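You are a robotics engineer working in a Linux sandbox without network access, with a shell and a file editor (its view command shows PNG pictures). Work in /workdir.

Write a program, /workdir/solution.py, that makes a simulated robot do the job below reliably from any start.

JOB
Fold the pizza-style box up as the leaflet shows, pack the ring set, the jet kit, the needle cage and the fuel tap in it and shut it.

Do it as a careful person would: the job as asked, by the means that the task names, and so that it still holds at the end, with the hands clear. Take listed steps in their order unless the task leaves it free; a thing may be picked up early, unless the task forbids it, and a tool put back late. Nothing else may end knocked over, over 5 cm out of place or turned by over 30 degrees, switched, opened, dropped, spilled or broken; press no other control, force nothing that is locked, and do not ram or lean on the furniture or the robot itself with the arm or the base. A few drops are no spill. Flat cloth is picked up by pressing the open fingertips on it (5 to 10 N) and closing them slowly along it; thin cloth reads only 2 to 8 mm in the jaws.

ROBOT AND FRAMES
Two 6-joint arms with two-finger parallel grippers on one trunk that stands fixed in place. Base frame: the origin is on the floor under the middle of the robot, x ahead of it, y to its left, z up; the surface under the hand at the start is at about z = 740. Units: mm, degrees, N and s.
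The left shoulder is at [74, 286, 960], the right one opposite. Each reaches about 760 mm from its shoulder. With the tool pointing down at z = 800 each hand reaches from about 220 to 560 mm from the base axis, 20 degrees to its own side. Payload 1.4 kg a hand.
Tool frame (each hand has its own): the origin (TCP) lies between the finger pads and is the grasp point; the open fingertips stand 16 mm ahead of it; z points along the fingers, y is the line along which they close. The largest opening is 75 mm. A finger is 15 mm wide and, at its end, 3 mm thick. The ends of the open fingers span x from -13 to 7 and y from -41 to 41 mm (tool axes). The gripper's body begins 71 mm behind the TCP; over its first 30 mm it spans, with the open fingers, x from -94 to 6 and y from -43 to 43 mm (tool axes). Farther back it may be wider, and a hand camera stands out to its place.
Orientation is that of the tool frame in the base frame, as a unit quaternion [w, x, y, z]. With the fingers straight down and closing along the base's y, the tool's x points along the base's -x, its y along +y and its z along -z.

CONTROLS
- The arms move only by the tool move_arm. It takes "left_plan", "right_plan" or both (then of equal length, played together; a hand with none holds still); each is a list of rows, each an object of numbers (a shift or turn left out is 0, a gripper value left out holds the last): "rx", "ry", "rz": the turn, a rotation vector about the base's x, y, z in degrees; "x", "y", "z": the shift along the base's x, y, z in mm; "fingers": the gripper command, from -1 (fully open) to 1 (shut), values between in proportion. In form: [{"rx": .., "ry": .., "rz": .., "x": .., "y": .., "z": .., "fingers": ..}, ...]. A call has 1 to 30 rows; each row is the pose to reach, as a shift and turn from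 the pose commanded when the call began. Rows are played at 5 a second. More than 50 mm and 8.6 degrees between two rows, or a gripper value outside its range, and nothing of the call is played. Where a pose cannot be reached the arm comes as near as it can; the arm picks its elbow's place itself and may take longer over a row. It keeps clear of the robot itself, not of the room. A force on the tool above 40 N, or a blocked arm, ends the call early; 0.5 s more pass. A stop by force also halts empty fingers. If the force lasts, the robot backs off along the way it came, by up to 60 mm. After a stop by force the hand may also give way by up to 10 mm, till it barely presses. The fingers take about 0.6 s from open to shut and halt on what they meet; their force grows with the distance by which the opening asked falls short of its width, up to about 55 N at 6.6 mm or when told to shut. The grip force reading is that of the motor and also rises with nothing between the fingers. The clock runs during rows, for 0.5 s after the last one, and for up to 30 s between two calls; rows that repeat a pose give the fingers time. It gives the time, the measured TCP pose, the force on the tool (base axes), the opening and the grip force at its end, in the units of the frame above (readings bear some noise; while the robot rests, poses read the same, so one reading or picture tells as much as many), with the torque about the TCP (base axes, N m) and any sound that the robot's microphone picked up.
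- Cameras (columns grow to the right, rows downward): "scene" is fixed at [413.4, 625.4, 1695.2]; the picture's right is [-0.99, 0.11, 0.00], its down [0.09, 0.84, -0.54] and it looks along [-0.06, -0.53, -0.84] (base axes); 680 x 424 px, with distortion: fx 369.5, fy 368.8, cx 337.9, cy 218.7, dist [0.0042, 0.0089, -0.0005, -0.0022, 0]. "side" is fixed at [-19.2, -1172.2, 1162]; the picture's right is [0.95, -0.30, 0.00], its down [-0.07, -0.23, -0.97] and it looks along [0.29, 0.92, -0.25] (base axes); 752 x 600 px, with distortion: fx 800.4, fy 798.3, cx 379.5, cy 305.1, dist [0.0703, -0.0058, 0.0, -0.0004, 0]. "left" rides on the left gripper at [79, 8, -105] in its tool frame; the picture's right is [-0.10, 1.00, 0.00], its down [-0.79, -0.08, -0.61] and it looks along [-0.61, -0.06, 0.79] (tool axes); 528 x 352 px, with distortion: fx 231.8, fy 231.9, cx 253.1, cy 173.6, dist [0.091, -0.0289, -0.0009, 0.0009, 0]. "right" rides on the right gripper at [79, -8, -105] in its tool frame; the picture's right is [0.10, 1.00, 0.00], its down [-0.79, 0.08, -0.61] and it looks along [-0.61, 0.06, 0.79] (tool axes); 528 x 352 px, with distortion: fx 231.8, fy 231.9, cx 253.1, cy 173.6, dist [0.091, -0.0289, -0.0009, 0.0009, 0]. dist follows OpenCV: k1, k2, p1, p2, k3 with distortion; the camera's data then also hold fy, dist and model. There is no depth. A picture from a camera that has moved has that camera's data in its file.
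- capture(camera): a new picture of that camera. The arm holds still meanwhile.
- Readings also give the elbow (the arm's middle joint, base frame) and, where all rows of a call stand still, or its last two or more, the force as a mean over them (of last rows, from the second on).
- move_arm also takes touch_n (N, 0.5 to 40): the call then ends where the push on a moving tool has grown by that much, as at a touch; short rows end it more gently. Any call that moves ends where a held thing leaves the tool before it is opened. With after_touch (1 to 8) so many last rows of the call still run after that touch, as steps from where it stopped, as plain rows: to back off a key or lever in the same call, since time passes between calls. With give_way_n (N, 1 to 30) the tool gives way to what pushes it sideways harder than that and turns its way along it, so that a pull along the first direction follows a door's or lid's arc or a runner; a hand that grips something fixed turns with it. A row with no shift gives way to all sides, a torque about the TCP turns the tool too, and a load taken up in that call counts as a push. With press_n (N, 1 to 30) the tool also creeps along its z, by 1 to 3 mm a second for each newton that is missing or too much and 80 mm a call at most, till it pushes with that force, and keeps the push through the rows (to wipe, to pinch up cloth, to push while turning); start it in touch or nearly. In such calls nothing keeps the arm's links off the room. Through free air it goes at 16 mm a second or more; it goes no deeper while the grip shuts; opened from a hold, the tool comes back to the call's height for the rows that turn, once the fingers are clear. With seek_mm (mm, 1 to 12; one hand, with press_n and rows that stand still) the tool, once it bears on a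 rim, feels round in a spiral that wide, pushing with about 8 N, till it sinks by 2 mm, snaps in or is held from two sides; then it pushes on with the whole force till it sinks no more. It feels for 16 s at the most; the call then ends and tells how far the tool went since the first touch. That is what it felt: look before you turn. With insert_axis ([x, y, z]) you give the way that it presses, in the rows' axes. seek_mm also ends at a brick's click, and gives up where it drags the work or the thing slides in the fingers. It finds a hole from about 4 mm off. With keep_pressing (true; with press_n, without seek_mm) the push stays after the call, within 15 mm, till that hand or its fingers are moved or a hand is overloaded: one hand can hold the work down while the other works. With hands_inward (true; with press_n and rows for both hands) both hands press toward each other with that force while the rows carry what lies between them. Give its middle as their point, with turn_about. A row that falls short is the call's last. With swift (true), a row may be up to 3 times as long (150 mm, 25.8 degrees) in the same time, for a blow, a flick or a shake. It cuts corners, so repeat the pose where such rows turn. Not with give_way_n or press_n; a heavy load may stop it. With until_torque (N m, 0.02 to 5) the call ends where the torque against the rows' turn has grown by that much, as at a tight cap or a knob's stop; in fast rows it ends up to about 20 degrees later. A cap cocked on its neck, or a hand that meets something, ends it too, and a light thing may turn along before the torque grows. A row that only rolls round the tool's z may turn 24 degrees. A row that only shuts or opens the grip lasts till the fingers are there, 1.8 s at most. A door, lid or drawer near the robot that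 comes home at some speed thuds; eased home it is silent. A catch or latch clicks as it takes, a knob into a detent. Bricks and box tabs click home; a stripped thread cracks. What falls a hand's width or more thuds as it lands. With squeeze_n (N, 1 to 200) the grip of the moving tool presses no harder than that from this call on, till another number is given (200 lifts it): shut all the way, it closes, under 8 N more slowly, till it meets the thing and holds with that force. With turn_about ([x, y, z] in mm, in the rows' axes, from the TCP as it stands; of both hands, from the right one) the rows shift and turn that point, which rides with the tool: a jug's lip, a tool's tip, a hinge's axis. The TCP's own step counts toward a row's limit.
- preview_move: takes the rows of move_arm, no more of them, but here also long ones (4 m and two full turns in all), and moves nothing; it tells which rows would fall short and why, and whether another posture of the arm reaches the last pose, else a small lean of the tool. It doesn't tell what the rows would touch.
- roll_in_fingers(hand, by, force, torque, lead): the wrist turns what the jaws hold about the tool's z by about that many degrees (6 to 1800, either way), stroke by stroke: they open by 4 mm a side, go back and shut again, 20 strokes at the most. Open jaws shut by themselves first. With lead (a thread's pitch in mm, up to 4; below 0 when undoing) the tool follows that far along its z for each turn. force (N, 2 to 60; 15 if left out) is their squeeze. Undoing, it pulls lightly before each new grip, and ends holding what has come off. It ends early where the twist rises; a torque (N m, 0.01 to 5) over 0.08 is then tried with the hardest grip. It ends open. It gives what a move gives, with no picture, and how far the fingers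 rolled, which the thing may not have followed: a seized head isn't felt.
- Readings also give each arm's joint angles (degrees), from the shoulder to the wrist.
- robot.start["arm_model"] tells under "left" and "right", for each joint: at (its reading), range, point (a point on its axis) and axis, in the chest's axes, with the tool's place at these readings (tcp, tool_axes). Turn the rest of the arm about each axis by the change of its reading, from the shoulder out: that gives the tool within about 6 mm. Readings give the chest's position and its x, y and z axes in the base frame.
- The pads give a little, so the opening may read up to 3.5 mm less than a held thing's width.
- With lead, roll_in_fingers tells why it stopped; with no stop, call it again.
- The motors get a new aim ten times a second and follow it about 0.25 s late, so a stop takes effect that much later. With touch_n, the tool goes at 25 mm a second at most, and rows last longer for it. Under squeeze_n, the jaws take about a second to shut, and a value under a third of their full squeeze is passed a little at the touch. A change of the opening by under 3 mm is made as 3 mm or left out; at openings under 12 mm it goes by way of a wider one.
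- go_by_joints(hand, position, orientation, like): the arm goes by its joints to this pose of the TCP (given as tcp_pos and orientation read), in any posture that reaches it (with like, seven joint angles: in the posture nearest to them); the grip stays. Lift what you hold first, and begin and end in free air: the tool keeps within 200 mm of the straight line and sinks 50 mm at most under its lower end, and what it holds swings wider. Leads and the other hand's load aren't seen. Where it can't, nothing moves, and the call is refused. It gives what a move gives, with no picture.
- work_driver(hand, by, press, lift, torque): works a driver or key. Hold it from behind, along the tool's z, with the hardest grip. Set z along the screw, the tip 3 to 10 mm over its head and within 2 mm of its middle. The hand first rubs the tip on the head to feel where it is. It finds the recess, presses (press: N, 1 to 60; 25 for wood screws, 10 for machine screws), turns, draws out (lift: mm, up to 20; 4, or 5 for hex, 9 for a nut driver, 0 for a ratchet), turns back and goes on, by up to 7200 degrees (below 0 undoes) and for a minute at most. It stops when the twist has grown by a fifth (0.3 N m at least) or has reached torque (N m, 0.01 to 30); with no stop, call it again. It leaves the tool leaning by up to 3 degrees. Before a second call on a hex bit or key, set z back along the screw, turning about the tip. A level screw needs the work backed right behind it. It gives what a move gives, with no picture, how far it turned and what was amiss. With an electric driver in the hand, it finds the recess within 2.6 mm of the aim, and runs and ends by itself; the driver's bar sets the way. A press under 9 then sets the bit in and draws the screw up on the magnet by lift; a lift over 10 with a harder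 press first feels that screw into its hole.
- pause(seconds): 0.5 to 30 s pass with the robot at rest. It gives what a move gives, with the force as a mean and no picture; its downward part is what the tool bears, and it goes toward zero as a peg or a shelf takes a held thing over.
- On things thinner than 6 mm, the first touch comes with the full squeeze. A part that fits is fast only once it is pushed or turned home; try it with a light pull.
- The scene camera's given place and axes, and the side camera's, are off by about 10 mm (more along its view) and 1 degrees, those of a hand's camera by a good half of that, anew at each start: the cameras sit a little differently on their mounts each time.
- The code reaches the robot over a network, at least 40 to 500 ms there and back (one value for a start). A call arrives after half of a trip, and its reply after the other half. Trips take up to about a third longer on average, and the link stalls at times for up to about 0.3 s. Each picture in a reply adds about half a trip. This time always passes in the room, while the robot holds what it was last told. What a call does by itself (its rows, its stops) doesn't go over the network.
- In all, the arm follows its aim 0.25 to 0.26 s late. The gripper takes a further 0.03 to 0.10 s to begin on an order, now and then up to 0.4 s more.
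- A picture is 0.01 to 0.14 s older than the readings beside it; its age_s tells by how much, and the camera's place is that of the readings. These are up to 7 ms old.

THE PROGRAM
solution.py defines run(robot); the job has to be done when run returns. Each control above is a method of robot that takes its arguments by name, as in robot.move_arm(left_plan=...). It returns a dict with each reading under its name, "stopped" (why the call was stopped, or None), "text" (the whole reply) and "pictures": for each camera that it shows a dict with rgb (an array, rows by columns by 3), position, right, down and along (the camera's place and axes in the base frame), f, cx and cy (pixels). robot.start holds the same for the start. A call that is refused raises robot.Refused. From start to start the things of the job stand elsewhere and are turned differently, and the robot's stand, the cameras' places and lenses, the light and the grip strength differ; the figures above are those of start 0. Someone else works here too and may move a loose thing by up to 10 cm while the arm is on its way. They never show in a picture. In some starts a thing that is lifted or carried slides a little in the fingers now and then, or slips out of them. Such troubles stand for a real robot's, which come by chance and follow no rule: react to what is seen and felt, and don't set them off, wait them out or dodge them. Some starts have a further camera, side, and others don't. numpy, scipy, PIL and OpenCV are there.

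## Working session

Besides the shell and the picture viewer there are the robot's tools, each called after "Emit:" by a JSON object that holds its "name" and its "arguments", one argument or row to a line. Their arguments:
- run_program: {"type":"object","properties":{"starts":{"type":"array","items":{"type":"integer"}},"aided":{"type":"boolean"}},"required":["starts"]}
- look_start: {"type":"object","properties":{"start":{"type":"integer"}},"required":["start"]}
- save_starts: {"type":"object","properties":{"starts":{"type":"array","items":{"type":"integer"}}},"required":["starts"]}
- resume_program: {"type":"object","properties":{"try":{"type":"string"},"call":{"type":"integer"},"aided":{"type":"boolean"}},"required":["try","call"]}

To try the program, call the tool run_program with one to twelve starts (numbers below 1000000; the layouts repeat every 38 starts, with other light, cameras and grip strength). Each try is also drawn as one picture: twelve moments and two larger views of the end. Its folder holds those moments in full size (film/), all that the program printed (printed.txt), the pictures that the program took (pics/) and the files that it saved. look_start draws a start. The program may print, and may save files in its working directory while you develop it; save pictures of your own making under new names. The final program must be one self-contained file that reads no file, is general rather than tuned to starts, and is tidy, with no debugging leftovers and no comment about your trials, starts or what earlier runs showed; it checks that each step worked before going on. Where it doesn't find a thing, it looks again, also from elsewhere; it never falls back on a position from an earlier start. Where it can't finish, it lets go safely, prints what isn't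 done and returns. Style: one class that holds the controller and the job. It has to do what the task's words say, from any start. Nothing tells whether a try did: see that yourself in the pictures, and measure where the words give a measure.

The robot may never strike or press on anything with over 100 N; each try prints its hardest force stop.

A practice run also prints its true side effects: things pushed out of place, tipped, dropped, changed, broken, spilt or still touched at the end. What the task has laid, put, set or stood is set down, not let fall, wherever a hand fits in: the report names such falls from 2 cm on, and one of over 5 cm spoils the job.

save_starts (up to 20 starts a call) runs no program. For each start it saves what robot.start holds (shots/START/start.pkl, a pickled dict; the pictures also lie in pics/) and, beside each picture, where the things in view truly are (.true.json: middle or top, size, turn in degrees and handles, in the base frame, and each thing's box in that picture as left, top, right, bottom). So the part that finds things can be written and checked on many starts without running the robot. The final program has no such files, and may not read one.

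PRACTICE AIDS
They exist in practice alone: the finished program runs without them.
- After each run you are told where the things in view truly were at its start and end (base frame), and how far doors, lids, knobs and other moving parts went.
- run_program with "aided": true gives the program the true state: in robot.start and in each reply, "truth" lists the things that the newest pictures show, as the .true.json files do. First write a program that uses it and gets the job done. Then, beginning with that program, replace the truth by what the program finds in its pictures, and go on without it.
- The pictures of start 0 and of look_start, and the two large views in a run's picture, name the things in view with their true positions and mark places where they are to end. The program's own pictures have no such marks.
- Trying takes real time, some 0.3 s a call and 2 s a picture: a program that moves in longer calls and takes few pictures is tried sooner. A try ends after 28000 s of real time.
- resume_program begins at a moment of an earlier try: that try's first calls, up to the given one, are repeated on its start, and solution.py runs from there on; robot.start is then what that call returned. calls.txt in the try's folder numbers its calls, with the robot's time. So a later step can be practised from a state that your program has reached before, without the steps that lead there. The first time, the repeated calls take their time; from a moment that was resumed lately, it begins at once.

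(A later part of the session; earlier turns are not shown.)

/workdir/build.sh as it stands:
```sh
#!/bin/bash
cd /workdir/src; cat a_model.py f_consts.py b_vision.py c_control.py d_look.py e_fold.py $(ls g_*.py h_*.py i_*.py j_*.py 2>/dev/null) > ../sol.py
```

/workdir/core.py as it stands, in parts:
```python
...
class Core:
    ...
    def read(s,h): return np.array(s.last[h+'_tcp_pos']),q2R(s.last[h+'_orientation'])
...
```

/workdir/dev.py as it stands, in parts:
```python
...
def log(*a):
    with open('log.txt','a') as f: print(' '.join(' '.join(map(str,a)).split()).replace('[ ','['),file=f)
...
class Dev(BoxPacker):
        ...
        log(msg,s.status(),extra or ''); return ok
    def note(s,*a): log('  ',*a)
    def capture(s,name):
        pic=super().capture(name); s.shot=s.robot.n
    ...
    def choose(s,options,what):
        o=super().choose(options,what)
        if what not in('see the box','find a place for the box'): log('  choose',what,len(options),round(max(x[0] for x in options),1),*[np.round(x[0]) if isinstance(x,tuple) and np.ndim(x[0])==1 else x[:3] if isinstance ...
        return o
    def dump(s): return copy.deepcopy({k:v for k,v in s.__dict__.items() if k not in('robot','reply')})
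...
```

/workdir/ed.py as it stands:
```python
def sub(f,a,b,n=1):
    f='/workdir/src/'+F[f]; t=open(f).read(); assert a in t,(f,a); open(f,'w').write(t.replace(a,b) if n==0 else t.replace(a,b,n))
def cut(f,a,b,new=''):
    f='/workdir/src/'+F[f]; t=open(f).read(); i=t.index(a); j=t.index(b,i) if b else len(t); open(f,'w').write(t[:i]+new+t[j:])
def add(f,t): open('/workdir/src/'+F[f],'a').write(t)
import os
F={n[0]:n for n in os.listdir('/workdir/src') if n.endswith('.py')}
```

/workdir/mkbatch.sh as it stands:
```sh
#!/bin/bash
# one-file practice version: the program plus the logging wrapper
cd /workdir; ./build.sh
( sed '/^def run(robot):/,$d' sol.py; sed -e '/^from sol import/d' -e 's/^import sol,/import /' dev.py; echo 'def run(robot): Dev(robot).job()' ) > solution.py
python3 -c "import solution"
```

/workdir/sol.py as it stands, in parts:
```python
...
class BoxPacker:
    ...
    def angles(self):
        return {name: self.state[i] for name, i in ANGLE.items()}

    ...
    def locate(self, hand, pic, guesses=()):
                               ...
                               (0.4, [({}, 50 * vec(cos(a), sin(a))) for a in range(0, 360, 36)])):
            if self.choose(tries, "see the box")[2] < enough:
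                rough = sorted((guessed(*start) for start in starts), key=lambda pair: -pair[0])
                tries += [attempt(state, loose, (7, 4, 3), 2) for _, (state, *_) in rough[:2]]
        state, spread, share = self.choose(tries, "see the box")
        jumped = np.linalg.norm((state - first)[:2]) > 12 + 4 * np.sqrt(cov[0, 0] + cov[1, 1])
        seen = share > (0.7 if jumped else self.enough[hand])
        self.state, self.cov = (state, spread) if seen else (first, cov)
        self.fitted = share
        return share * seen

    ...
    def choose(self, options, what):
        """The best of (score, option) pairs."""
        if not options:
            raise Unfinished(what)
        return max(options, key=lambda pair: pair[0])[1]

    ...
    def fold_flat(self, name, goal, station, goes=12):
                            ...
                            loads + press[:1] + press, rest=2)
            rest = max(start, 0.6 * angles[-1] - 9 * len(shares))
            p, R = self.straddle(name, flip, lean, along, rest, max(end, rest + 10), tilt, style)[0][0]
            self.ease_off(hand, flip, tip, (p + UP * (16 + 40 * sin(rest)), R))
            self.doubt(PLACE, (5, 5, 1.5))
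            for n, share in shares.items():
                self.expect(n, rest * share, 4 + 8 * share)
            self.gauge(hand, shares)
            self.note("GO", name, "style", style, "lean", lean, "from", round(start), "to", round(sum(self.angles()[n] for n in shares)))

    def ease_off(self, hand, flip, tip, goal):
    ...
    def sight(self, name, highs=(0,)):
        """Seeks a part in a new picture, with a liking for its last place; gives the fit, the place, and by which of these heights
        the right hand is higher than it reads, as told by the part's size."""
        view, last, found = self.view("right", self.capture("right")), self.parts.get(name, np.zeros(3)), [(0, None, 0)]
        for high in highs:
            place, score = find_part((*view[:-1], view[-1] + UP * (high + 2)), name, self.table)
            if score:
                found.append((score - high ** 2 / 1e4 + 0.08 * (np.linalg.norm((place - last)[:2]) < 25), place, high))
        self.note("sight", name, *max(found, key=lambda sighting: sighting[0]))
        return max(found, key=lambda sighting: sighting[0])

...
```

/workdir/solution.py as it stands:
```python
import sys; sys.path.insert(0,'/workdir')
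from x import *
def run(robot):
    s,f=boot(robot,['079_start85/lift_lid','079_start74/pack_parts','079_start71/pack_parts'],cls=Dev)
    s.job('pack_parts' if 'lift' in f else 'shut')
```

```bash
cd /workdir; which black ruff yapf autopep8 pyflakes flake8 2>/dev/null; python3 - <<'E'
from ed import *
sub('i','''        self.note("sight", name, *max(found, key=lambda sighting: sighting[0]))
''','')
sub('e','''            self.note("GO", name, "style", style, "lean", lean, "from", round(start), "to", round(sum(self.angles()[n] for n in shares)))
''','')
sub('d','''        self.fitted = share
''','')
d=open('dev.py').read()
d=d.replace("    def note(s,*a): log('  ',*a)\n","""    def sight(s,name,*a):
        r=super().sight(name,*a); log('sight',name,round(float(r[0]),2),None if r[1] is None else r[1].round(),r[2]); return r
    def gauge(s,hand,shares):
        r=super().gauge(hand,shares); log('GO',*shares,round(sum(s.angles()[n] for n in shares))); return r
""")
d=d.replace("        o=super().choose(options,what)\n","        o=super().choose(options,what)\n        if what=='see the box': s.fitted=o[2]\n")
open('dev.py','w').write(d)
E
./build.sh; awk 'length>128{print FILENAME":"FNR": "length}' src/[a-j]_*.py | wc -l; awk 'length>120' src/[a-j]_*.py | wc -l; python3 - <<'E'
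import ast,re
src=open('/workdir/sol.py').read(); t=ast.parse(src)
names=[n.name for n in ast.walk(t) if isinstance(n,ast.FunctionDef)]+[x.id for n in t.body if isinstance(n,ast.Assign) for tg in n.targets for x in ast.walk(tg) if isinstance(x,ast.Name)]
print('unused',[n for n in names if len(re.findall(r'\b'+n+r'\b',src))<2])
for f in ast.walk(t):
    if isinstance(f,ast.FunctionDef):
        st={x.id for x in ast.walk(f) if isinstance(x,ast.Name) and isinstance(x.ctx,ast.Store)}|{a.arg for a in f.args.args}; ld={x.id for x in ast.walk(f) if isinstance(x,ast.Name) and isinstance(x.ctx,ast.Load)}
        u=st-ld-{'_','self'}
        if u: print(f.name,u)
print('nodoc',[f.name for c in t.body for f in (c.body if isinstance(c,ast.ClassDef) else [c]) if isinstance(f,ast.FunctionDef) and not ast.get_docstring(f)])
print([a for a in set(re.findall(r'self\.(\w+)',src)) if len(re.findall(r'self\.'+a+r'\b',src))<2 and 'def '+a not in src])
E
wc -l sol.py; cat sim.py | head -50 | cut -c1-200
```

```text
70
127
unused ['__init__']
slide {'origin'}
nodoc ['vec', 'unit', 'sin', 'cos', 'atan', 'rx', 'ry', 'rz', 'turn_of', 'stance_joints', 'gap_between', 'mirrored', 'symmetric', 'lineage', 'sample', 'inside', 'within', '__init__', 'reading', 'joints', 'width', 'box', 'angles', 'doubt', 'send', 'line', 'go', 'park', 'capture', 'map_table', 'shut', 'set_down', 'pack', 'fold_sides', 'turn_front_ears', 'turn_back_ears', 'fold_wings', 'lift_lid', 'pack_parts', 'steps', 'run']
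[]
1944 sol.py
"""kinematic stand-in for the robot: checks that the planning code runs"""
from dev import *
import glob
class Fake:
    class Refused(Exception): pass
    def __init__(s,n):
        s.start=pickle.load(open(f'/workdir/shots/{n}/start.pkl','rb')); s.start['truth']=[t for f in glob.glob(f'/workdir/shots/{n}/pics/*.true.json') for t in json.load(open(f))['things']]; s.t=0; s
class Dry(Dev):
    aid=False; held=3
    def play(s,paths,widths={},loads={},rest=1,**k):
        tag=caller(); s.reply=dict(s.reply); s.robot.r.t+=.8+.2*(rest+max(map(len,paths.values()))); s.reply['t']=s.robot.r.t; s.locked=s.locked or tag=='seat_front'
        for h,P in paths.items():
            jump=abs(np.diff([s.aim[h],*P],axis=0)).max()
            p,R=forward(h,P[-1])[:2]; s.aim[h]=P[-1]; s.reply[h+'_tcp_pos']=p; s.reply[h+'_orientation']=np.roll(Rotation.from_matrix(R).as_quat(),1)
            if widths.get(h) is not None and tag!='set_down': s.reply[h+'_width']=min(75,np.ravel(widths[h])[-1])
            if h in loads: s.load[h]=np.atleast_2d(loads[h])[-1]
            m=min((np.minimum(q-LIMITS[:,0],LIMITS[:,1]-q)).min() for q in P); g=min(gap_between(balls(h,q),balls(OTHER[h],s.aim[OTHER[h]])) for q in P); O=s.obstacles(); clr=min(s.clearance(h,q,s.wid
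            log(f'{s.robot.r.t:.0f}',tag,h,len(P),s.pose(h)[0].round(),P[-1].round(),'room',round(m),'gap',round(g),'clr',round(clr),'jump',round(jump),'!!'*bool(m<0 or g<15 or jump>30 or tag=='travel
        return True
    def look(s,*a,**k): s.robot.r.t+=1; return True
    def gauge(s,*a): pass
    def fold_flat(s,name,goal,*a):
        if name=="wall top": s.state[ANGLE[name]]=12
        try: super().fold_flat(name,goal,*a)
        except Unfinished as e:
            if 'reach' in str(e): raise
    def expect(s,n,a,sp): super().expect(n,a+5*(n in STRADDLE or 'ear' in n)*(sp>6),sp)
    def grip(s,h,w,*a):
        s.reply[h+'_width']=max(w,s.held if caller()=='move_part' else 3); return s.width(h)
    def plan_move(s,*a):
        p=super().plan_move(*a); s.held=p and p[1]; return p
    def sight(s,n,*a): return .9,s.parts[n].copy(),0
    def survey(s):
        s.spread(STANCES[1]); s.load_tab()
    def load_tab(s):
        import os; f=f'/workdir/v/tab{s.robot.r.lay}.pkl'
        s.state[PLACE]=s.tbox(); T=s.robot.truth; s.parts={k:vec(*T[k]['centre'][:2],T[k]['yaw']) for k in PARTS}
        if os.path.exists(f): d=pickle.load(open(f,'rb')); s.table,s.leaflet=d['table'],d['leaflet']
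        else: s.table=vec(260 if s.robot.r.lay==29 else 200,min(-400,min(p[1] for p in s.parts.values())-90))
        s.room=d['room'] if os.path.exists(f) and 'room' in d else grid(s.table+45,(700,0),15).reshape(-1,2)
    def snap(s,*a): pass
    trial_sight=trial_over=snap
    def mark(s,n): log('MARK',n,s.state[PLACE],round(s.robot.r.t))
def one(n):
    import os; os.makedirs(f'/tmp/d{n}',exist_ok=True); os.chdir(f'/tmp/d{n}'); open('log.txt','w'); t=time.time(); s=Dry(Fake(n)); s.job()
    L=open('log.txt').read().split('\n'); M=[l for l in L if l.startswith('MARK')]
    return f"{n} {time.time()-t:.0f}s {M[-1] if M else ''} {[l[-400:] for l in L if l.startswith('END')]} !!={[' '.join(l.split()[1:3])+' '+l[l.index('room'):-3] for l in L if l.endswith('!!')][:4]}"
if __name__=='__main__':
    import sys; from multiprocessing import Pool
    with Pool(2) as p:
```

```bash
cd /workdir; ./mkbatch.sh; OMP_NUM_THREADS=1 python3 sim.py 9 17 3 21 13 2 | cut -c1-200
```

```text
9 21s MARK retire [380. 10. -8.] 677 ['END ok'] !!=[]
17 21s MARK retire [380. 10. -8.] 664 ['END ok'] !!=[]
3 18s MARK retire [380. 10. -8.] 653 ['END ok'] !!=[]
21 18s MARK retire [380. 10. -8.] 647 ['END ok'] !!=[]
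13 19s MARK retire [380. 10. -8.] 677 ['END ok'] !!=[]
2 18s MARK retire [380. 10. -8.] 661 ['END ok'] !!=[]
```

Emit:
{"name": "run_program", "arguments": {
  "starts": [83,84,87,88,96,89,70,123,93,79,97,130],
  "aided": true
}}

```text
start 83: the program ran to its end; ended at 880 s after 374 calls; force stops 1, the hardest at 40 N; side effects: none; picture: runs/084_start83/film.png
truly, at the start (base frame, mm): pizza-style box middle [380.0, 66.0, 741.0], turned 10.0 degrees; ring set middle [274.0, -379.0, 749.0], turned 7.0 degrees; pizza-style box inside top [379.0, 67.0, 743.0], turned 10.0 degrees; jet kit middle [302.0, -273.0, 750.0], turned 102.0 degrees; needle cage middle [389.0, -245.0, 750.0], turned -100.0 degrees; fuel tap middle [463.0, -367.0, 750.0], turned -101.0 degrees; pizza-style box left front ear middle [289.0, -69.0, 741.0], turned to -0.0 degrees (shut 90.0, open 0.0); pizza-style box left side middle [270.0, 47.0, 741.0], turned to 0.0 degrees (shut 90.0, open 0.0); pizza-style box front wall middle [399.0, -49.0, 741.0], turned to -0.0 degrees (shut 90.0, open 0.0); pizza-style box wall top middle [403.0, -77.0, 741.0], turned to -0.0 degrees (shut 90.0, open 0.0); pizza-style box inner wall middle [408.0, -104.0, 741.0], turned to 0.0 degrees (shut 90.0, open 0.0); pizza-style box left back ear middle [251.0, 161.0, 741.0], turned to 0.0 degrees (shut 90.0, open 0.0); pizza-style box back wall middle [360.0, 180.0, 741.0], turned to -0.0 degrees (shut 90.0, open 0.0); pizza-style box right front ear middle [508.0, -32.0, 741.0], turned to -0.0 degrees (shut 90.0, open 0.0); pizza-style box right side middle [489.0, 84.0, 741.0], turned to 0.0 degrees (shut 90.0, open 0.0); pizza-style box right back ear middle [470.0,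 198.0, 741.0], turned to 0.0 degrees (shut 90.0, open 0.0)
truly, at the end (base frame, mm): pizza-style box middle [383.0, 14.0, 741.0], turned -6.0 degrees; ring set middle [357.0, 58.0, 752.0], turned 173.0 degrees; pizza-style box inside top [383.0, 15.0, 743.0], turned -6.0 degrees; jet kit middle [424.0, 45.0, 753.0], turned -96.0 degrees; needle cage middle [413.0, -26.0, 753.0], turned -97.0 degrees; fuel tap middle [348.0, -13.0, 753.0], turned -96.0 degrees; pizza-style box left back ear middle [334.0, 108.0, 766.0], turned to 89.4 degrees (shut 90.0, open 0.0); pizza-style box wall top middle [373.0, -74.0, 791.0], turned to 89.0 degrees (shut 90.0, open 0.0); pizza-style box back wall middle [393.0, 106.0, 766.0], turned to 87.4 degrees (shut 90.0, open 0.0); pizza-style box front wall middle [373.0, -78.0, 766.0], turned to 89.4 degrees (shut 90.0, open 0.0); pizza-style box left front ear middle [316.0, -68.0, 766.0], turned to 89.6 degrees (shut 90.0, open 0.0); pizza-style box inner wall middle [374.0, -71.0, 766.0], turned to 90.1 degrees (shut 90.0, open 0.0); pizza-style box lid flap middle [374.0, -66.0, 772.0], turned to 87.6 degrees (shut 90.0, open 0.0); pizza-style box right front ear middle [430.0, -81.0, 766.0], turned to 89.6 degrees (shut 90.0, open 0.0); pizza-style box right back ear middle [451.0, 95.0, 766.0], turned to 89.4 degrees (shut 90.0, open 0.0); pizza-style box left side middle [297.0, 23.0, 766.0], turned to 89.6 degrees (shut 90.0, open 0.0)
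truly, parts that move: pizza-style box left front ear turns from 90 (shut) to 0 (open) degrees: -0 at the start, -3.9 to 142.5 on the way, 89.6 at the end; pizza-style box left side turns from 90 (shut) to 0 (open) degrees: 0 at the start, 0 to 135.2 on the way, 89.6 at the end; pizza-style box front wall turns from 90 (shut) to 0 (open) degrees: -0 at the start, -0.2 to 92 on the way, 89.4 at the end; pizza-style box wall top turns from 90 (shut) to 0 (open) degrees: -0 at the start, -0.2 to 91.5 on the way, 89 at the end; pizza-style box inner wall turns from 90 (shut) to 0 (open) degrees: 0 at the start, 0 to 126.2 on the way, 90.1 at the end; pizza-style box left back ear turns from 90 (shut) to 0 (open) degrees: 0 at the start, -3.9 to 166 on the way, 89.4 at the end; pizza-style box back wall turns from 90 (shut) to 0 (open) degrees: -0 at the start, -1.4 to 90.6 on the way, 87.4 at the end; pizza-style box right front ear turns from 90 (shut) to 0 (open) degrees: -0 at the start, -4.8 to 142 on the way, 89.6 at the end

start 84: the program ran to its end; ended at 903 s after 414 calls; force stops 2, the hardest at 40 N; side effects: none; picture: runs/084_start84/film.png
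truly, at the start (base frame, mm): pizza-style box middle [395.0, 116.0, 741.0], turned -2.0 degrees; ring set middle [276.0, -140.0, 749.0], turned -170.0 degrees; pizza-style box inside top [395.0, 117.0, 743.0], turned -2.0 degrees; jet kit middle [330.0, -260.0, 750.0], turned 124.0 degrees; needle cage middle [209.0, -1.0, 750.0], turned 137.0 degrees; fuel tap middle [428.0, -189.0, 750.0], turned -165.0 degrees; pizza-style box left side middle [284.0, 120.0, 741.0], turned to 0.0 degrees (shut 90.0, open 0.0); pizza-style box left front ear middle [280.0, 2.0, 741.0], turned to -0.0 degrees (shut 90.0, open 0.0); pizza-style box front wall middle [391.0, -1.0, 741.0], turned to -0.0 degrees (shut 90.0, open 0.0); pizza-style box left back ear middle [288.0, 235.0, 741.0], turned to 0.0 degrees (shut 90.0, open 0.0); pizza-style box wall top middle [390.0, -28.0, 741.0], turned to -0.0 degrees (shut 90.0, open 0.0); pizza-style box back wall middle [399.0, 232.0, 741.0], turned to -0.0 degrees (shut 90.0, open 0.0); pizza-style box inner wall middle [389.0, -56.0, 741.0], turned to 0.0 degrees (shut 90.0, open 0.0); pizza-style box right side middle [506.0, 112.0, 741.0], turned to 0.0 degrees (shut 90.0, open 0.0); pizza-style box right front ear middle [502.0, -6.0, 741.0], turned to -0.0 degrees (shut 90.0, open 0.0); pizza-style box right back ear middle [510.0, 227.0, 741.0], turned to 0.0 degrees (shut 90.0, open 0.0)
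truly, at the end (base frame, mm): pizza-style box middle [373.0, 9.0, 741.0], turned -8.0 degrees; ring set middle [349.0, 53.0, 752.0], turned 171.0 degrees; pizza-style box inside top [373.0, 10.0, 743.0], turned -8.0 degrees; jet kit middle [416.0, 36.0, 753.0], turned -98.0 degrees; needle cage middle [406.0, -31.0, 753.0], turned -98.0 degrees; fuel tap middle [336.0, -18.0, 753.0], turned -98.0 degrees; pizza-style box left back ear middle [328.0, 104.0, 766.0], turned to 90.9 degrees (shut 90.0, open 0.0); pizza-style box wall top middle [360.0, -79.0, 791.0], turned to 88.8 degrees (shut 90.0, open 0.0); pizza-style box front wall middle [360.0, -82.0, 766.0], turned to 89.4 degrees (shut 90.0, open 0.0); pizza-style box back wall middle [387.0, 99.0, 766.0], turned to 90.1 degrees (shut 90.0, open 0.0); pizza-style box left front ear middle [303.0, -70.0, 766.0], turned to 89.6 degrees (shut 90.0, open 0.0); pizza-style box inner wall middle [361.0, -75.0, 767.0], turned to 90.3 degrees (shut 90.0, open 0.0); pizza-style box right front ear middle [417.0, -87.0, 766.0], turned to 89.6 degrees (shut 90.0, open 0.0); pizza-style box lid flap middle [361.0, -72.0, 764.0], turned to 88.2 degrees (shut 90.0, open 0.0); pizza-style box right back ear middle [445.0, 87.0, 766.0], turned to 90.3 degrees (shut 90.0, open 0.0); pizza-style box left lid wing middle [292.0, 23.0, 768.0], turned to 87.9 degrees (shut 90.0, open 0.0)
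truly, parts that move: pizza-style box left side turns from 90 (shut) to 0 (open) degrees: 0 at the start, 0 to 135.6 on the way, 89.5 at the end; pizza-style box left front ear turns from 90 (shut) to 0 (open) degrees: -0 at the start, -2.5 to 142.1 on the way, 89.6 at the end; pizza-style box front wall turns from 90 (shut) to 0 (open) degrees: -0 at the start, -0.2 to 92.7 on the way, 89.4 at the end; pizza-style box left back ear turns from 90 (shut) to 0 (open) degrees: 0 at the start, -2.4 to 165.5 on the way, 90.9 at the end; pizza-style box wall top turns from 90 (shut) to 0 (open) degrees: -0 at the start, -0.1 to 90.9 on the way, 88.8 at the end; pizza-style box back wall turns from 90 (shut) to 0 (open) degrees: -0 at the start, -1.1 to 90.5 on the way, 90.1 at the end; pizza-style box inner wall turns from 90 (shut) to 0 (open) degrees: 0 at the start, 0 to 122.3 on the way, 90.3 at the end; pizza-style box right side turns from 90 (shut) to 0 (open) degrees: 0 at the start, 0 to 135.8 on the way, 89.5 at the end

start 87: the program ran to its end; ended at 857 s after 404 calls; force stops 3, the hardest at 40 N; side effects: none; picture: runs/084_start87/film.png
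truly, at the start (base frame, mm): pizza-style box middle [389.0, 179.0, 741.0], turned -1.0 degrees; ring set middle [436.0, -311.0, 749.0], turned -117.0 degrees; pizza-style box inside top [389.0, 181.0, 743.0], turned -1.0 degrees; jet kit middle [338.0, -272.0, 750.0], turned 138.0 degrees; needle cage middle [643.0, -282.0, 750.0], turned 1.0 degrees; fuel tap middle [559.0, -74.0, 750.0], turned 9.0 degrees; pizza-style box left front ear middle [276.0, 64.0, 741.0], turned to -0.0 degrees (shut 90.0, open 0.0); pizza-style box front wall middle [387.0, 63.0, 741.0], turned to -0.0 degrees (shut 90.0, open 0.0); pizza-style box wall top middle [386.0, 35.0, 741.0], turned to -0.0 degrees (shut 90.0, open 0.0); pizza-style box inner wall middle [385.0, 8.0, 741.0], turned to 0.0 degrees (shut 90.0, open 0.0); pizza-style box left side middle [278.0, 182.0, 741.0], turned to 0.0 degrees (shut 90.0, open 0.0); pizza-style box right front ear middle [498.0, 59.0, 741.0], turned to -0.0 degrees (shut 90.0, open 0.0); pizza-style box right side middle [500.0, 177.0, 741.0], turned to 0.0 degrees (shut 90.0, open 0.0); pizza-style box left back ear middle [281.0, 297.0, 741.0], turned to 0.0 degrees (shut 90.0, open 0.0); pizza-style box back wall middle [392.0, 295.0, 741.0], turned to -0.0 degrees (shut 90.0, open 0.0); pizza-style box right back ear middle [503.0, 292.0, 741.0], turned to 0.0 degrees (shut 90.0, open 0.0)
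truly, at the end (base frame, mm): pizza-style box middle [390.0, 17.0, 741.0], turned -6.0 degrees; ring set middle [362.0, 60.0, 752.0], turned -7.0 degrees; pizza-style box inside top [390.0, 19.0, 743.0], turned -6.0 degrees; jet kit middle [430.0, 47.0, 753.0], turned -97.0 degrees; needle cage middle [423.0, -26.0, 753.0], turned 84.0 degrees; pizza-style box left back ear middle [340.0, 111.0, 766.0], turned to 89.4 degrees (shut 90.0, open 0.0); pizza-style box back wall middle [399.0, 110.0, 766.0], turned to 87.4 degrees (shut 90.0, open 0.0); pizza-style box wall top middle [381.0, -71.0, 791.0], turned to 87.0 degrees (shut 90.0, open 0.0); pizza-style box front wall middle [380.0, -74.0, 766.0], turned to 89.4 degrees (shut 90.0, open 0.0); pizza-style box left front ear middle [324.0, -65.0, 766.0], turned to 89.6 degrees (shut 90.0, open 0.0); pizza-style box inner wall middle [381.0, -67.0, 767.0], turned to 92.1 degrees (shut 90.0, open 0.0); pizza-style box lid flap middle [382.0, -62.0, 772.0], turned to 87.6 degrees (shut 90.0, open 0.0); pizza-style box right front ear middle [438.0, -76.0, 766.0], turned to 89.6 degrees (shut 90.0, open 0.0); pizza-style box right back ear middle [457.0, 100.0, 766.0], turned to 89.4 degrees (shut 90.0, open 0.0); pizza-style box left lid wing middle [308.0, 29.0, 772.0], turned to 89.6 degrees (shut 90.0, open 0.0); pizza-style box left side middle [303.0, 26.0, 766.0], turned to 89.5 degrees (shut 90.0, open 0.0)
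truly, parts that move: pizza-style box left front ear turns from 90 (shut) to 0 (open) degrees: -0 at the start, -10.8 to 142.7 on the way, 89.6 at the end; pizza-style box front wall turns from 90 (shut) to 0 (open) degrees: -0 at the start, -0.2 to 90.7 on the way, 89.4 at the end; pizza-style box wall top turns from 90 (shut) to 0 (open) degrees: -0 at the start, -0.5 to 89.9 on the way, 87 at the end; pizza-style box inner wall turns from 90 (shut) to 0 (open) degrees: 0 at the start, -0.2 to 128.3 on the way, 92.1 at the end; pizza-style box left side turns from 90 (shut) to 0 (open) degrees: 0 at the start, 0 to 139.9 on the way, 89.5 at the end; pizza-style box right front ear turns from 90 (shut) to 0 (open) degrees: -0 at the start, -0.6 to 142.4 on the way, 89.6 at the end; pizza-style box right side turns from 90 (shut) to 0 (open) degrees: 0 at the start, 0 to 132.3 on the way, 89.6 at the end; pizza-style box left back ear turns from 90 (shut) to 0 (open) degrees: 0 at the start, -10.8 to 165.5 on the way, 89.4 at the end

start 88: the program ran to its end; ended at 886 s after 426 calls; force stops 2, the hardest at 40 N; side effects: none; picture: runs/084_start88/film.png
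truly, at the start (base frame, mm): pizza-style box middle [408.0, 90.0, 741.0], turned -20.0 degrees; ring set middle [275.0, -259.0, 749.0], turned -60.0 degrees; pizza-style box inside top [409.0, 91.0, 743.0], turned -20.0 degrees; jet kit middle [475.0, -277.0, 750.0], turned 69.0 degrees; needle cage middle [561.0, -107.0, 750.0], turned -135.0 degrees; fuel tap middle [369.0, -255.0, 750.0], turned -61.0 degrees; pizza-style box left front ear middle [264.0, 18.0, 741.0], turned to -0.0 degrees (shut 90.0, open 0.0); pizza-style box left side middle [304.0, 128.0, 741.0], turned to 0.0 degrees (shut 90.0, open 0.0); pizza-style box front wall middle [368.0, -20.0, 741.0], turned to -0.0 degrees (shut 90.0, open 0.0); pizza-style box wall top middle [359.0, -46.0, 741.0], turned to -0.0 degrees (shut 90.0, open 0.0); pizza-style box inner wall middle [349.0, -71.0, 741.0], turned to 0.0 degrees (shut 90.0, open 0.0); pizza-style box left back ear middle [344.0, 236.0, 741.0], turned to 0.0 degrees (shut 90.0, open 0.0); pizza-style box back wall middle [448.0, 199.0, 741.0], turned to -0.0 degrees (shut 90.0, open 0.0); pizza-style box right front ear middle [472.0, -59.0, 741.0], turned to -0.0 degrees (shut 90.0, open 0.0); pizza-style box right side middle [513.0, 51.0, 741.0], turned to 0.0 degrees (shut 90.0, open 0.0); pizza-style box right back ear middle [552.0, 160.0, 741.0], turned to 0.0 degrees (shut 90.0, open 0.0)
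truly, at the end (base frame, mm): pizza-style box middle [388.0, -2.0, 741.0], turned -9.0 degrees; ring set middle [364.0, 42.0, 752.0], turned 83.0 degrees; pizza-style box inside top [388.0, 0.0, 743.0], turned -9.0 degrees; jet kit middle [430.0, 23.0, 753.0], turned 81.0 degrees; needle cage middle [421.0, -42.0, 753.0], turned -99.0 degrees; fuel tap middle [350.0, -27.0, 753.0], turned 82.0 degrees; pizza-style box left back ear middle [343.0, 95.0, 766.0], turned to 89.8 degrees (shut 90.0, open 0.0); pizza-style box wall top middle [375.0, -89.0, 791.0], turned to 88.9 degrees (shut 90.0, open 0.0); pizza-style box front wall middle [374.0, -92.0, 766.0], turned to 89.4 degrees (shut 90.0, open 0.0); pizza-style box left front ear middle [318.0, -80.0, 766.0], turned to 89.6 degrees (shut 90.0, open 0.0); pizza-style box back wall middle [402.0, 89.0, 766.0], turned to 90.3 degrees (shut 90.0, open 0.0); pizza-style box inner wall middle [375.0, -85.0, 766.0], turned to 90.2 degrees (shut 90.0, open 0.0); pizza-style box lid flap middle [376.0, -82.0, 764.0], turned to 88.4 degrees (shut 90.0, open 0.0); pizza-style box right front ear middle [432.0, -98.0, 766.0], turned to 89.6 degrees (shut 90.0, open 0.0); pizza-style box right back ear middle [460.0, 77.0, 766.0], turned to 89.8 degrees (shut 90.0, open 0.0); pizza-style box left lid wing middle [307.0, 13.0, 768.0], turned to 87.9 degrees (shut 90.0, open 0.0)
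truly, parts that move: pizza-style box left front ear turns from 90 (shut) to 0 (open) degrees: -0 at the start, -0.8 to 142.4 on the way, 89.6 at the end; pizza-style box left side turns from 90 (shut) to 0 (open) degrees: 0 at the start, 0 to 122.6 on the way, 89.4 at the end; pizza-style box front wall turns from 90 (shut) to 0 (open) degrees: -0 at the start, -0.4 to 90.7 on the way, 89.4 at the end; pizza-style box wall top turns from 90 (shut) to 0 (open) degrees: -0 at the start, -0.3 to 91.7 on the way, 88.9 at the end; pizza-style box inner wall turns from 90 (shut) to 0 (open) degrees: 0 at the start, -0.1 to 123.9 on the way, 90.2 at the end; pizza-style box left back ear turns from 90 (shut) to 0 (open) degrees: 0 at the start, -0.7 to 165.5 on the way, 89.8 at the end; pizza-style box back wall turns from 90 (shut) to 0 (open) degrees: -0 at the start, -0.8 to 90.5 on the way, 90.3 at the end; pizza-style box right front ear turns from 90 (shut) to 0 (open) degrees: -0 at the start, -11.9 to 142 on the way, 89.6 at the end

start 96: the program ran to its end; ended at 909 s after 415 calls; force stops 1, the hardest at 40 N; side effects: none; picture: runs/084_start96/film.png
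truly, at the start (base frame, mm): pizza-style box middle [479.0, 153.0, 741.0], turned 15.0 degrees; ring set middle [410.0, -213.0, 749.0], turned 93.0 degrees; pizza-style box inside top [479.0, 155.0, 743.0], turned 15.0 degrees; jet kit middle [610.0, -311.0, 750.0], turned 98.0 degrees; needle cage middle [376.0, -103.0, 750.0], turned 160.0 degrees; fuel tap middle [618.0, -175.0, 750.0], turned -34.0 degrees; pizza-style box left side middle [372.0, 124.0, 741.0], turned to 0.0 degrees (shut 90.0, open 0.0); pizza-style box left front ear middle [403.0, 10.0, 741.0], turned to -0.0 degrees (shut 90.0, open 0.0); pizza-style box left back ear middle [342.0, 235.0, 741.0], turned to 0.0 degrees (shut 90.0, open 0.0); pizza-style box front wall middle [510.0, 41.0, 741.0], turned to -0.0 degrees (shut 90.0, open 0.0); pizza-style box wall top middle [517.0, 14.0, 741.0], turned to -0.0 degrees (shut 90.0, open 0.0); pizza-style box back wall middle [449.0, 265.0, 741.0], turned to -0.0 degrees (shut 90.0, open 0.0); pizza-style box inner wall middle [524.0, -13.0, 741.0], turned to 0.0 degrees (shut 90.0, open 0.0); pizza-style box left lid wing middle [321.0, 349.0, 741.0], turned to 0.0 degrees (shut 90.0, open 0.0); pizza-style box right side middle [587.0, 182.0, 741.0], turned to 0.0 degrees (shut 90.0, open 0.0); pizza-style box right front ear middle [617.0, 69.0, 741.0], turned to -0.0 degrees (shut 90.0, open 0.0)
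truly, at the end (base frame, mm): pizza-style box middle [384.0, -6.0, 741.0], turned -9.0 degrees; ring set middle [358.0, 42.0, 752.0], turned 79.0 degrees; pizza-style box inside top [384.0, -4.0, 743.0], turned -9.0 degrees; jet kit middle [425.0, 22.0, 753.0], turned 79.0 degrees; needle cage middle [412.0, -48.0, 753.0], turned -99.0 degrees; fuel tap middle [344.0, -33.0, 753.0], turned 81.0 degrees; pizza-style box left back ear middle [339.0, 89.0, 766.0], turned to 93.3 degrees (shut 90.0, open 0.0); pizza-style box wall top middle [370.0, -93.0, 791.0], turned to 88.7 degrees (shut 90.0, open 0.0); pizza-style box back wall middle [399.0, 84.0, 766.0], turned to 90.0 degrees (shut 90.0, open 0.0); pizza-style box front wall middle [369.0, -97.0, 766.0], turned to 89.4 degrees (shut 90.0, open 0.0); pizza-style box left front ear middle [313.0, -84.0, 766.0], turned to 89.6 degrees (shut 90.0, open 0.0); pizza-style box inner wall middle [370.0, -90.0, 767.0], turned to 90.5 degrees (shut 90.0, open 0.0); pizza-style box lid flap middle [371.0, -86.0, 764.0], turned to 88.0 degrees (shut 90.0, open 0.0); pizza-style box right front ear middle [426.0, -102.0, 766.0], turned to 89.6 degrees (shut 90.0, open 0.0); pizza-style box right back ear middle [456.0, 71.0, 766.0], turned to 92.1 degrees (shut 90.0, open 0.0); pizza-style box left lid wing middle [303.0, 10.0, 768.0], turned to 87.9 degrees (shut 90.0, open 0.0)
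truly, parts that move: pizza-style box left side turns from 90 (shut) to 0 (open) degrees: 0 at the start, 0 to 136.8 on the way, 89.6 at the end; pizza-style box left front ear turns from 90 (shut) to 0 (open) degrees: -0 at the start, -4.4 to 142.7 on the way, 89.6 at the end; pizza-style box left back ear turns from 90 (shut) to 0 (open) degrees: 0 at the start, -4.4 to 166 on the way, 93.3 at the end; pizza-style box front wall turns from 90 (shut) to 0 (open) degrees: -0 at the start, -0.3 to 90.7 on the way, 89.4 at the end; pizza-style box wall top turns from 90 (shut) to 0 (open) degrees: -0 at the start, -0.6 to 91.9 on the way, 88.7 at the end; pizza-style box back wall turns from 90 (shut) to 0 (open) degrees: -0 at the start, -0.9 to 90.6 on the way, 90 at the end; pizza-style box inner wall turns from 90 (shut) to 0 (open) degrees: 0 at the start, -0.4 to 126.7 on the way, 90.5 at the end; pizza-style box left lid wing turns from 90 (shut) to 0 (open) degrees: 0 at the start, 0 to 166.9 on the way, 87.9 at the end

start 89: the program ran to its end; ended at 858 s after 416 calls; force stops 1, the hardest at 40 N; side effects: none; picture: runs/084_start89/film.png
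truly, at the start (base frame, mm): pizza-style box middle [330.0, 135.0, 741.0], turned 14.0 degrees; ring set middle [429.0, -180.0, 749.0], turned -146.0 degrees; pizza-style box inside top [330.0, 137.0, 743.0], turned 14.0 degrees; jet kit middle [225.0, -418.0, 750.0], turned -115.0 degrees; needle cage middle [349.0, -238.0, 750.0], turned 16.0 degrees; fuel tap middle [335.0, -348.0, 750.0], turned 36.0 degrees; pizza-style box left front ear middle [250.0, -5.0, 741.0], turned to -0.0 degrees (shut 90.0, open 0.0); pizza-style box left side middle [222.0, 109.0, 741.0], turned to 0.0 degrees (shut 90.0, open 0.0); pizza-style box front wall middle [357.0, 22.0, 741.0], turned to -0.0 degrees (shut 90.0, open 0.0); pizza-style box wall top middle [364.0, -5.0, 741.0], turned to -0.0 degrees (shut 90.0, open 0.0); pizza-style box inner wall middle [370.0, -32.0, 741.0], turned to 0.0 degrees (shut 90.0, open 0.0); pizza-style box left back ear middle [195.0, 222.0, 741.0], turned to 0.0 degrees (shut 90.0, open 0.0); pizza-style box right front ear middle [465.0, 47.0, 741.0], turned to -0.0 degrees (shut 90.0, open 0.0); pizza-style box right side middle [438.0, 161.0, 741.0], turned to 0.0 degrees (shut 90.0, open 0.0); pizza-style box back wall middle [303.0, 248.0, 741.0], turned to -0.0 degrees (shut 90.0, open 0.0); pizza-style box right back ear middle [411.0, 274.0, 741.0], turned to 0.0 degrees (shut 90.0, open 0.0)
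truly, at the end (base frame, mm): pizza-style box middle [383.0, 5.0, 741.0], turned -10.0 degrees; ring set middle [360.0, 50.0, 752.0], turned -101.0 degrees; jet kit middle [423.0, 35.0, 753.0], turned -97.0 degrees; needle cage middle [413.0, -37.0, 753.0], turned 80.0 degrees; fuel tap middle [342.0, -18.0, 753.0], turned 82.0 degrees; pizza-style box left back ear middle [340.0, 101.0, 766.0], turned to 92.6 degrees (shut 90.0, open 0.0); pizza-style box back wall middle [399.0, 95.0, 766.0], turned to 89.9 degrees (shut 90.0, open 0.0); pizza-style box wall top middle [368.0, -82.0, 791.0], turned to 89.3 degrees (shut 90.0, open 0.0); pizza-style box front wall middle [367.0, -86.0, 766.0], turned to 89.4 degrees (shut 90.0, open 0.0); pizza-style box left front ear middle [311.0, -72.0, 766.0], turned to 89.6 degrees (shut 90.0, open 0.0); pizza-style box inner wall middle [368.0, -79.0, 766.0], turned to 89.9 degrees (shut 90.0, open 0.0); pizza-style box lid flap middle [369.0, -75.0, 764.0], turned to 88.0 degrees (shut 90.0, open 0.0); pizza-style box right back ear middle [456.0, 80.0, 766.0], turned to 92.6 degrees (shut 90.0, open 0.0); pizza-style box left lid wing middle [302.0, 22.0, 768.0], turned to 87.9 degrees (shut 90.0, open 0.0); pizza-style box left side middle [298.0, 20.0, 766.0], turned to 89.6 degrees (shut 90.0, open 0.0); pizza-style box lid middle [384.0, 10.0, 787.0], turned to 92.2 degrees (shut 90.0, open 0.0)
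truly, parts that move: pizza-style box left front ear turns from 90 (shut) to 0 (open) degrees: -0 at the start, -8.7 to 142.4 on the way, 89.6 at the end; pizza-style box left side turns from 90 (shut) to 0 (open) degrees: 0 at the start, 0 to 139 on the way, 89.6 at the end; pizza-style box front wall turns from 90 (shut) to 0 (open) degrees: -0 at the start, -0.2 to 90.7 on the way, 89.4 at the end; pizza-style box wall top turns from 90 (shut) to 0 (open) degrees: -0 at the start, -0.1 to 91.2 on the way, 89.3 at the end; pizza-style box inner wall turns from 90 (shut) to 0 (open) degrees: 0 at the start, -0.4 to 123.9 on the way, 89.9 at the end; pizza-style box left back ear turns from 90 (shut) to 0 (open) degrees: 0 at the start, -8.6 to 165.6 on the way, 92.6 at the end; pizza-style box right front ear turns from 90 (shut) to 0 (open) degrees: -0 at the start, -14.3 to 142.1 on the way, 89.6 at the end; pizza-style box right side turns from 90 (shut) to 0 (open) degrees: 0 at the start, 0 to 141.6 on the way, 89.6 at the end

start 70: the program ran to its end; ended at 855 s after 389 calls; force stops 1, the hardest at 40 N; side effects: none; picture: runs/084_start70/film.png
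truly, at the start (base frame, mm): pizza-style box middle [439.0, 99.0, 741.0], turned -1.0 degrees; ring set middle [398.0, -167.0, 749.0], turned 32.0 degrees; pizza-style box inside top [439.0, 101.0, 743.0], turned -1.0 degrees; jet kit middle [302.0, -185.0, 750.0], turned 103.0 degrees; needle cage middle [348.0, -308.0, 750.0], turned -58.0 degrees; fuel tap middle [545.0, -175.0, 750.0], turned 80.0 degrees; pizza-style box left side middle [327.0, 100.0, 741.0], turned to 0.0 degrees (shut 90.0, open 0.0); pizza-style box left front ear middle [326.0, -17.0, 741.0], turned to -0.0 degrees (shut 90.0, open 0.0); pizza-style box inner wall middle [437.0, -72.0, 741.0], turned to 0.0 degrees (shut 90.0, open 0.0); pizza-style box left back ear middle [329.0, 216.0, 741.0], turned to 0.0 degrees (shut 90.0, open 0.0); pizza-style box front wall middle [437.0, -17.0, 741.0], turned to -0.0 degrees (shut 90.0, open 0.0); pizza-style box wall top middle [437.0, -45.0, 741.0], turned to -0.0 degrees (shut 90.0, open 0.0); pizza-style box back wall middle [440.0, 215.0, 741.0], turned to -0.0 degrees (shut 90.0, open 0.0); pizza-style box right front ear middle [548.0, -20.0, 741.0], turned to -0.0 degrees (shut 90.0, open 0.0); pizza-style box left lid wing middle [340.0, 331.0, 741.0], turned to 0.0 degrees (shut 90.0, open 0.0); pizza-style box right side middle [550.0, 98.0, 741.0], turned to 0.0 degrees (shut 90.0, open 0.0)
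truly, at the end (base frame, mm): pizza-style box middle [368.0, 5.0, 741.0], turned -7.0 degrees; ring set middle [343.0, 54.0, 752.0], turned 83.0 degrees; jet kit middle [408.0, 37.0, 753.0], turned 84.0 degrees; needle cage middle [400.0, -32.0, 753.0], turned 81.0 degrees; fuel tap middle [331.0, -18.0, 753.0], turned 82.0 degrees; pizza-style box left back ear middle [320.0, 100.0, 766.0], turned to 89.4 degrees (shut 90.0, open 0.0); pizza-style box wall top middle [357.0, -83.0, 790.0], turned to 90.7 degrees (shut 90.0, open 0.0); pizza-style box back wall middle [379.0, 97.0, 766.0], turned to 87.3 degrees (shut 90.0, open 0.0); pizza-style box front wall middle [356.0, -86.0, 766.0], turned to 89.4 degrees (shut 90.0, open 0.0); pizza-style box left front ear middle [300.0, -75.0, 766.0], turned to 89.6 degrees (shut 90.0, open 0.0); pizza-style box inner wall middle [357.0, -79.0, 766.0], turned to 88.5 degrees (shut 90.0, open 0.0); pizza-style box lid flap middle [358.0, -74.0, 773.0], turned to 87.8 degrees (shut 90.0, open 0.0); pizza-style box right front ear middle [414.0, -90.0, 766.0], turned to 89.6 degrees (shut 90.0, open 0.0); pizza-style box right back ear middle [437.0, 86.0, 766.0], turned to 89.4 degrees (shut 90.0, open 0.0); pizza-style box left lid wing middle [286.0, 19.0, 773.0], turned to 87.9 degrees (shut 90.0, open 0.0); pizza-style box lid middle [369.0, 12.0, 792.0], turned to 91.6 degrees (shut 90.0, open 0.0)
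truly, parts that move: pizza-style box left side turns from 90 (shut) to 0 (open) degrees: 0 at the start, 0 to 136.8 on the way, 89.4 at the end; pizza-style box left front ear turns from 90 (shut) to 0 (open) degrees: -0 at the start, -4.2 to 142.8 on the way, 89.6 at the end; pizza-style box inner wall turns from 90 (shut) to 0 (open) degrees: 0 at the start, -0.1 to 125.1 on the way, 88.5 at the end; pizza-style box left back ear turns from 90 (shut) to 0 (open) degrees: 0 at the start, -4.2 to 164.9 on the way, 89.4 at the end; pizza-style box front wall turns from 90 (shut) to 0 (open) degrees: -0 at the start, -0.2 to 90.7 on the way, 89.4 at the end; pizza-style box wall top turns from 90 (shut) to 0 (open) degrees: -0 at the start, -0 to 92.2 on the way, 90.7 at the end; pizza-style box back wall turns from 90 (shut) to 0 (open) degrees: -0 at the start, -1.1 to 90.5 on the way, 87.3 at the end; pizza-style box right front ear turns from 90 (shut) to 0 (open) degrees: -0 at the start, -5.3 to 141.5 on the way, 89.6 at the end

start 123: the program ran to its end; ended at 1104 s after 472 calls; force stops 2, the hardest at 40 N; side effects: none; picture: runs/084_start123/film.png
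truly, at the start (base frame, mm): pizza-style box middle [423.0, 249.0, 741.0], turned -7.0 degrees; ring set middle [669.0, -12.0, 749.0], turned -102.0 degrees; pizza-style box inside top [424.0, 251.0, 743.0], turned -7.0 degrees; jet kit middle [315.0, 2.0, 750.0], turned 118.0 degrees; needle cage middle [575.0, -56.0, 750.0], turned -133.0 degrees; fuel tap middle [427.0, -9.0, 750.0], turned -110.0 degrees; pizza-style box left side middle [313.0, 263.0, 741.0], turned to 0.0 degrees (shut 90.0, open 0.0); pizza-style box left front ear middle [299.0, 147.0, 741.0], turned to -0.0 degrees (shut 90.0, open 0.0); pizza-style box front wall middle [409.0, 134.0, 741.0], turned to -0.0 degrees (shut 90.0, open 0.0); pizza-style box left back ear middle [327.0, 378.0, 741.0], turned to 0.0 degrees (shut 90.0, open 0.0); pizza-style box wall top middle [406.0, 106.0, 741.0], turned to -0.0 degrees (shut 90.0, open 0.0); pizza-style box inner wall middle [402.0, 79.0, 741.0], turned to 0.0 degrees (shut 90.0, open 0.0); pizza-style box back wall middle [438.0, 365.0, 741.0], turned to -0.0 degrees (shut 90.0, open 0.0); pizza-style box right side middle [534.0, 236.0, 741.0], turned to 0.0 degrees (shut 90.0, open 0.0); pizza-style box right front ear middle [519.0, 119.0, 741.0], turned to -0.0 degrees (shut 90.0, open 0.0); pizza-style box left lid wing middle [351.0, 491.0, 741.0], turned to 0.0 degrees (shut 90.0, open 0.0)
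truly, at the end (base frame, mm): pizza-style box middle [368.0, 16.0, 741.0], turned -7.0 degrees; ring set middle [343.0, 63.0, 752.0], turned -7.0 degrees; pizza-style box inside top [368.0, 18.0, 743.0], turned -7.0 degrees; jet kit middle [410.0, 45.0, 753.0], turned 83.0 degrees; needle cage middle [401.0, -25.0, 753.0], turned -99.0 degrees; fuel tap middle [331.0, -17.0, 753.0], turned -96.0 degrees; pizza-style box left back ear middle [320.0, 111.0, 766.0], turned to 89.4 degrees (shut 90.0, open 0.0); pizza-style box back wall middle [380.0, 108.0, 766.0], turned to 87.4 degrees (shut 90.0, open 0.0); pizza-style box wall top middle [356.0, -72.0, 791.0], turned to 88.1 degrees (shut 90.0, open 0.0); pizza-style box front wall middle [356.0, -75.0, 766.0], turned to 89.4 degrees (shut 90.0, open 0.0); pizza-style box left front ear middle [299.0, -64.0, 766.0], turned to 89.6 degrees (shut 90.0, open 0.0); pizza-style box inner wall middle [357.0, -68.0, 767.0], turned to 91.1 degrees (shut 90.0, open 0.0); pizza-style box lid flap middle [357.0, -64.0, 770.0], turned to 87.0 degrees (shut 90.0, open 0.0); pizza-style box right front ear middle [413.0, -79.0, 766.0], turned to 89.6 degrees (shut 90.0, open 0.0); pizza-style box right back ear middle [438.0, 96.0, 766.0], turned to 89.4 degrees (shut 90.0, open 0.0); pizza-style box left lid wing middle [286.0, 30.0, 771.0], turned to 87.8 degrees (shut 90.0, open 0.0)
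truly, parts that move: pizza-style box left side turns from 90 (shut) to 0 (open) degrees: 0 at the start, 0 to 138.3 on the way, 89.6 at the end; pizza-style box left front ear turns from 90 (shut) to 0 (open) degrees: -0 at the start, -7.2 to 142.3 on the way, 89.6 at the end; pizza-style box front wall turns from 90 (shut) to 0 (open) degrees: -0 at the start, -0.2 to 93.3 on the way, 89.4 at the end; pizza-style box left back ear turns from 90 (shut) to 0 (open) degrees: 0 at the start, -7.2 to 166.7 on the way, 89.4 at the end; pizza-style box wall top turns from 90 (shut) to 0 (open) degrees: -0 at the start, -0 to 92.1 on the way, 88.1 at the end; pizza-style box inner wall turns from 90 (shut) to 0 (open) degrees: 0 at the start, 0 to 127 on the way, 91.1 at the end; pizza-style box back wall turns from 90 (shut) to 0 (open) degrees: -0 at the start, -2.2 to 90.5 on the way, 87.4 at the end; pizza-style box right side turns from 90 (shut) to 0 (open) degrees: 0 at the start, 0 to 134.3 on the way, 89.6 at the end

start 93: the program ran to its end; ended at 991 s after 498 calls; force stops 1, the hardest at 40 N; side effects: none; picture: runs/084_start93/film.png
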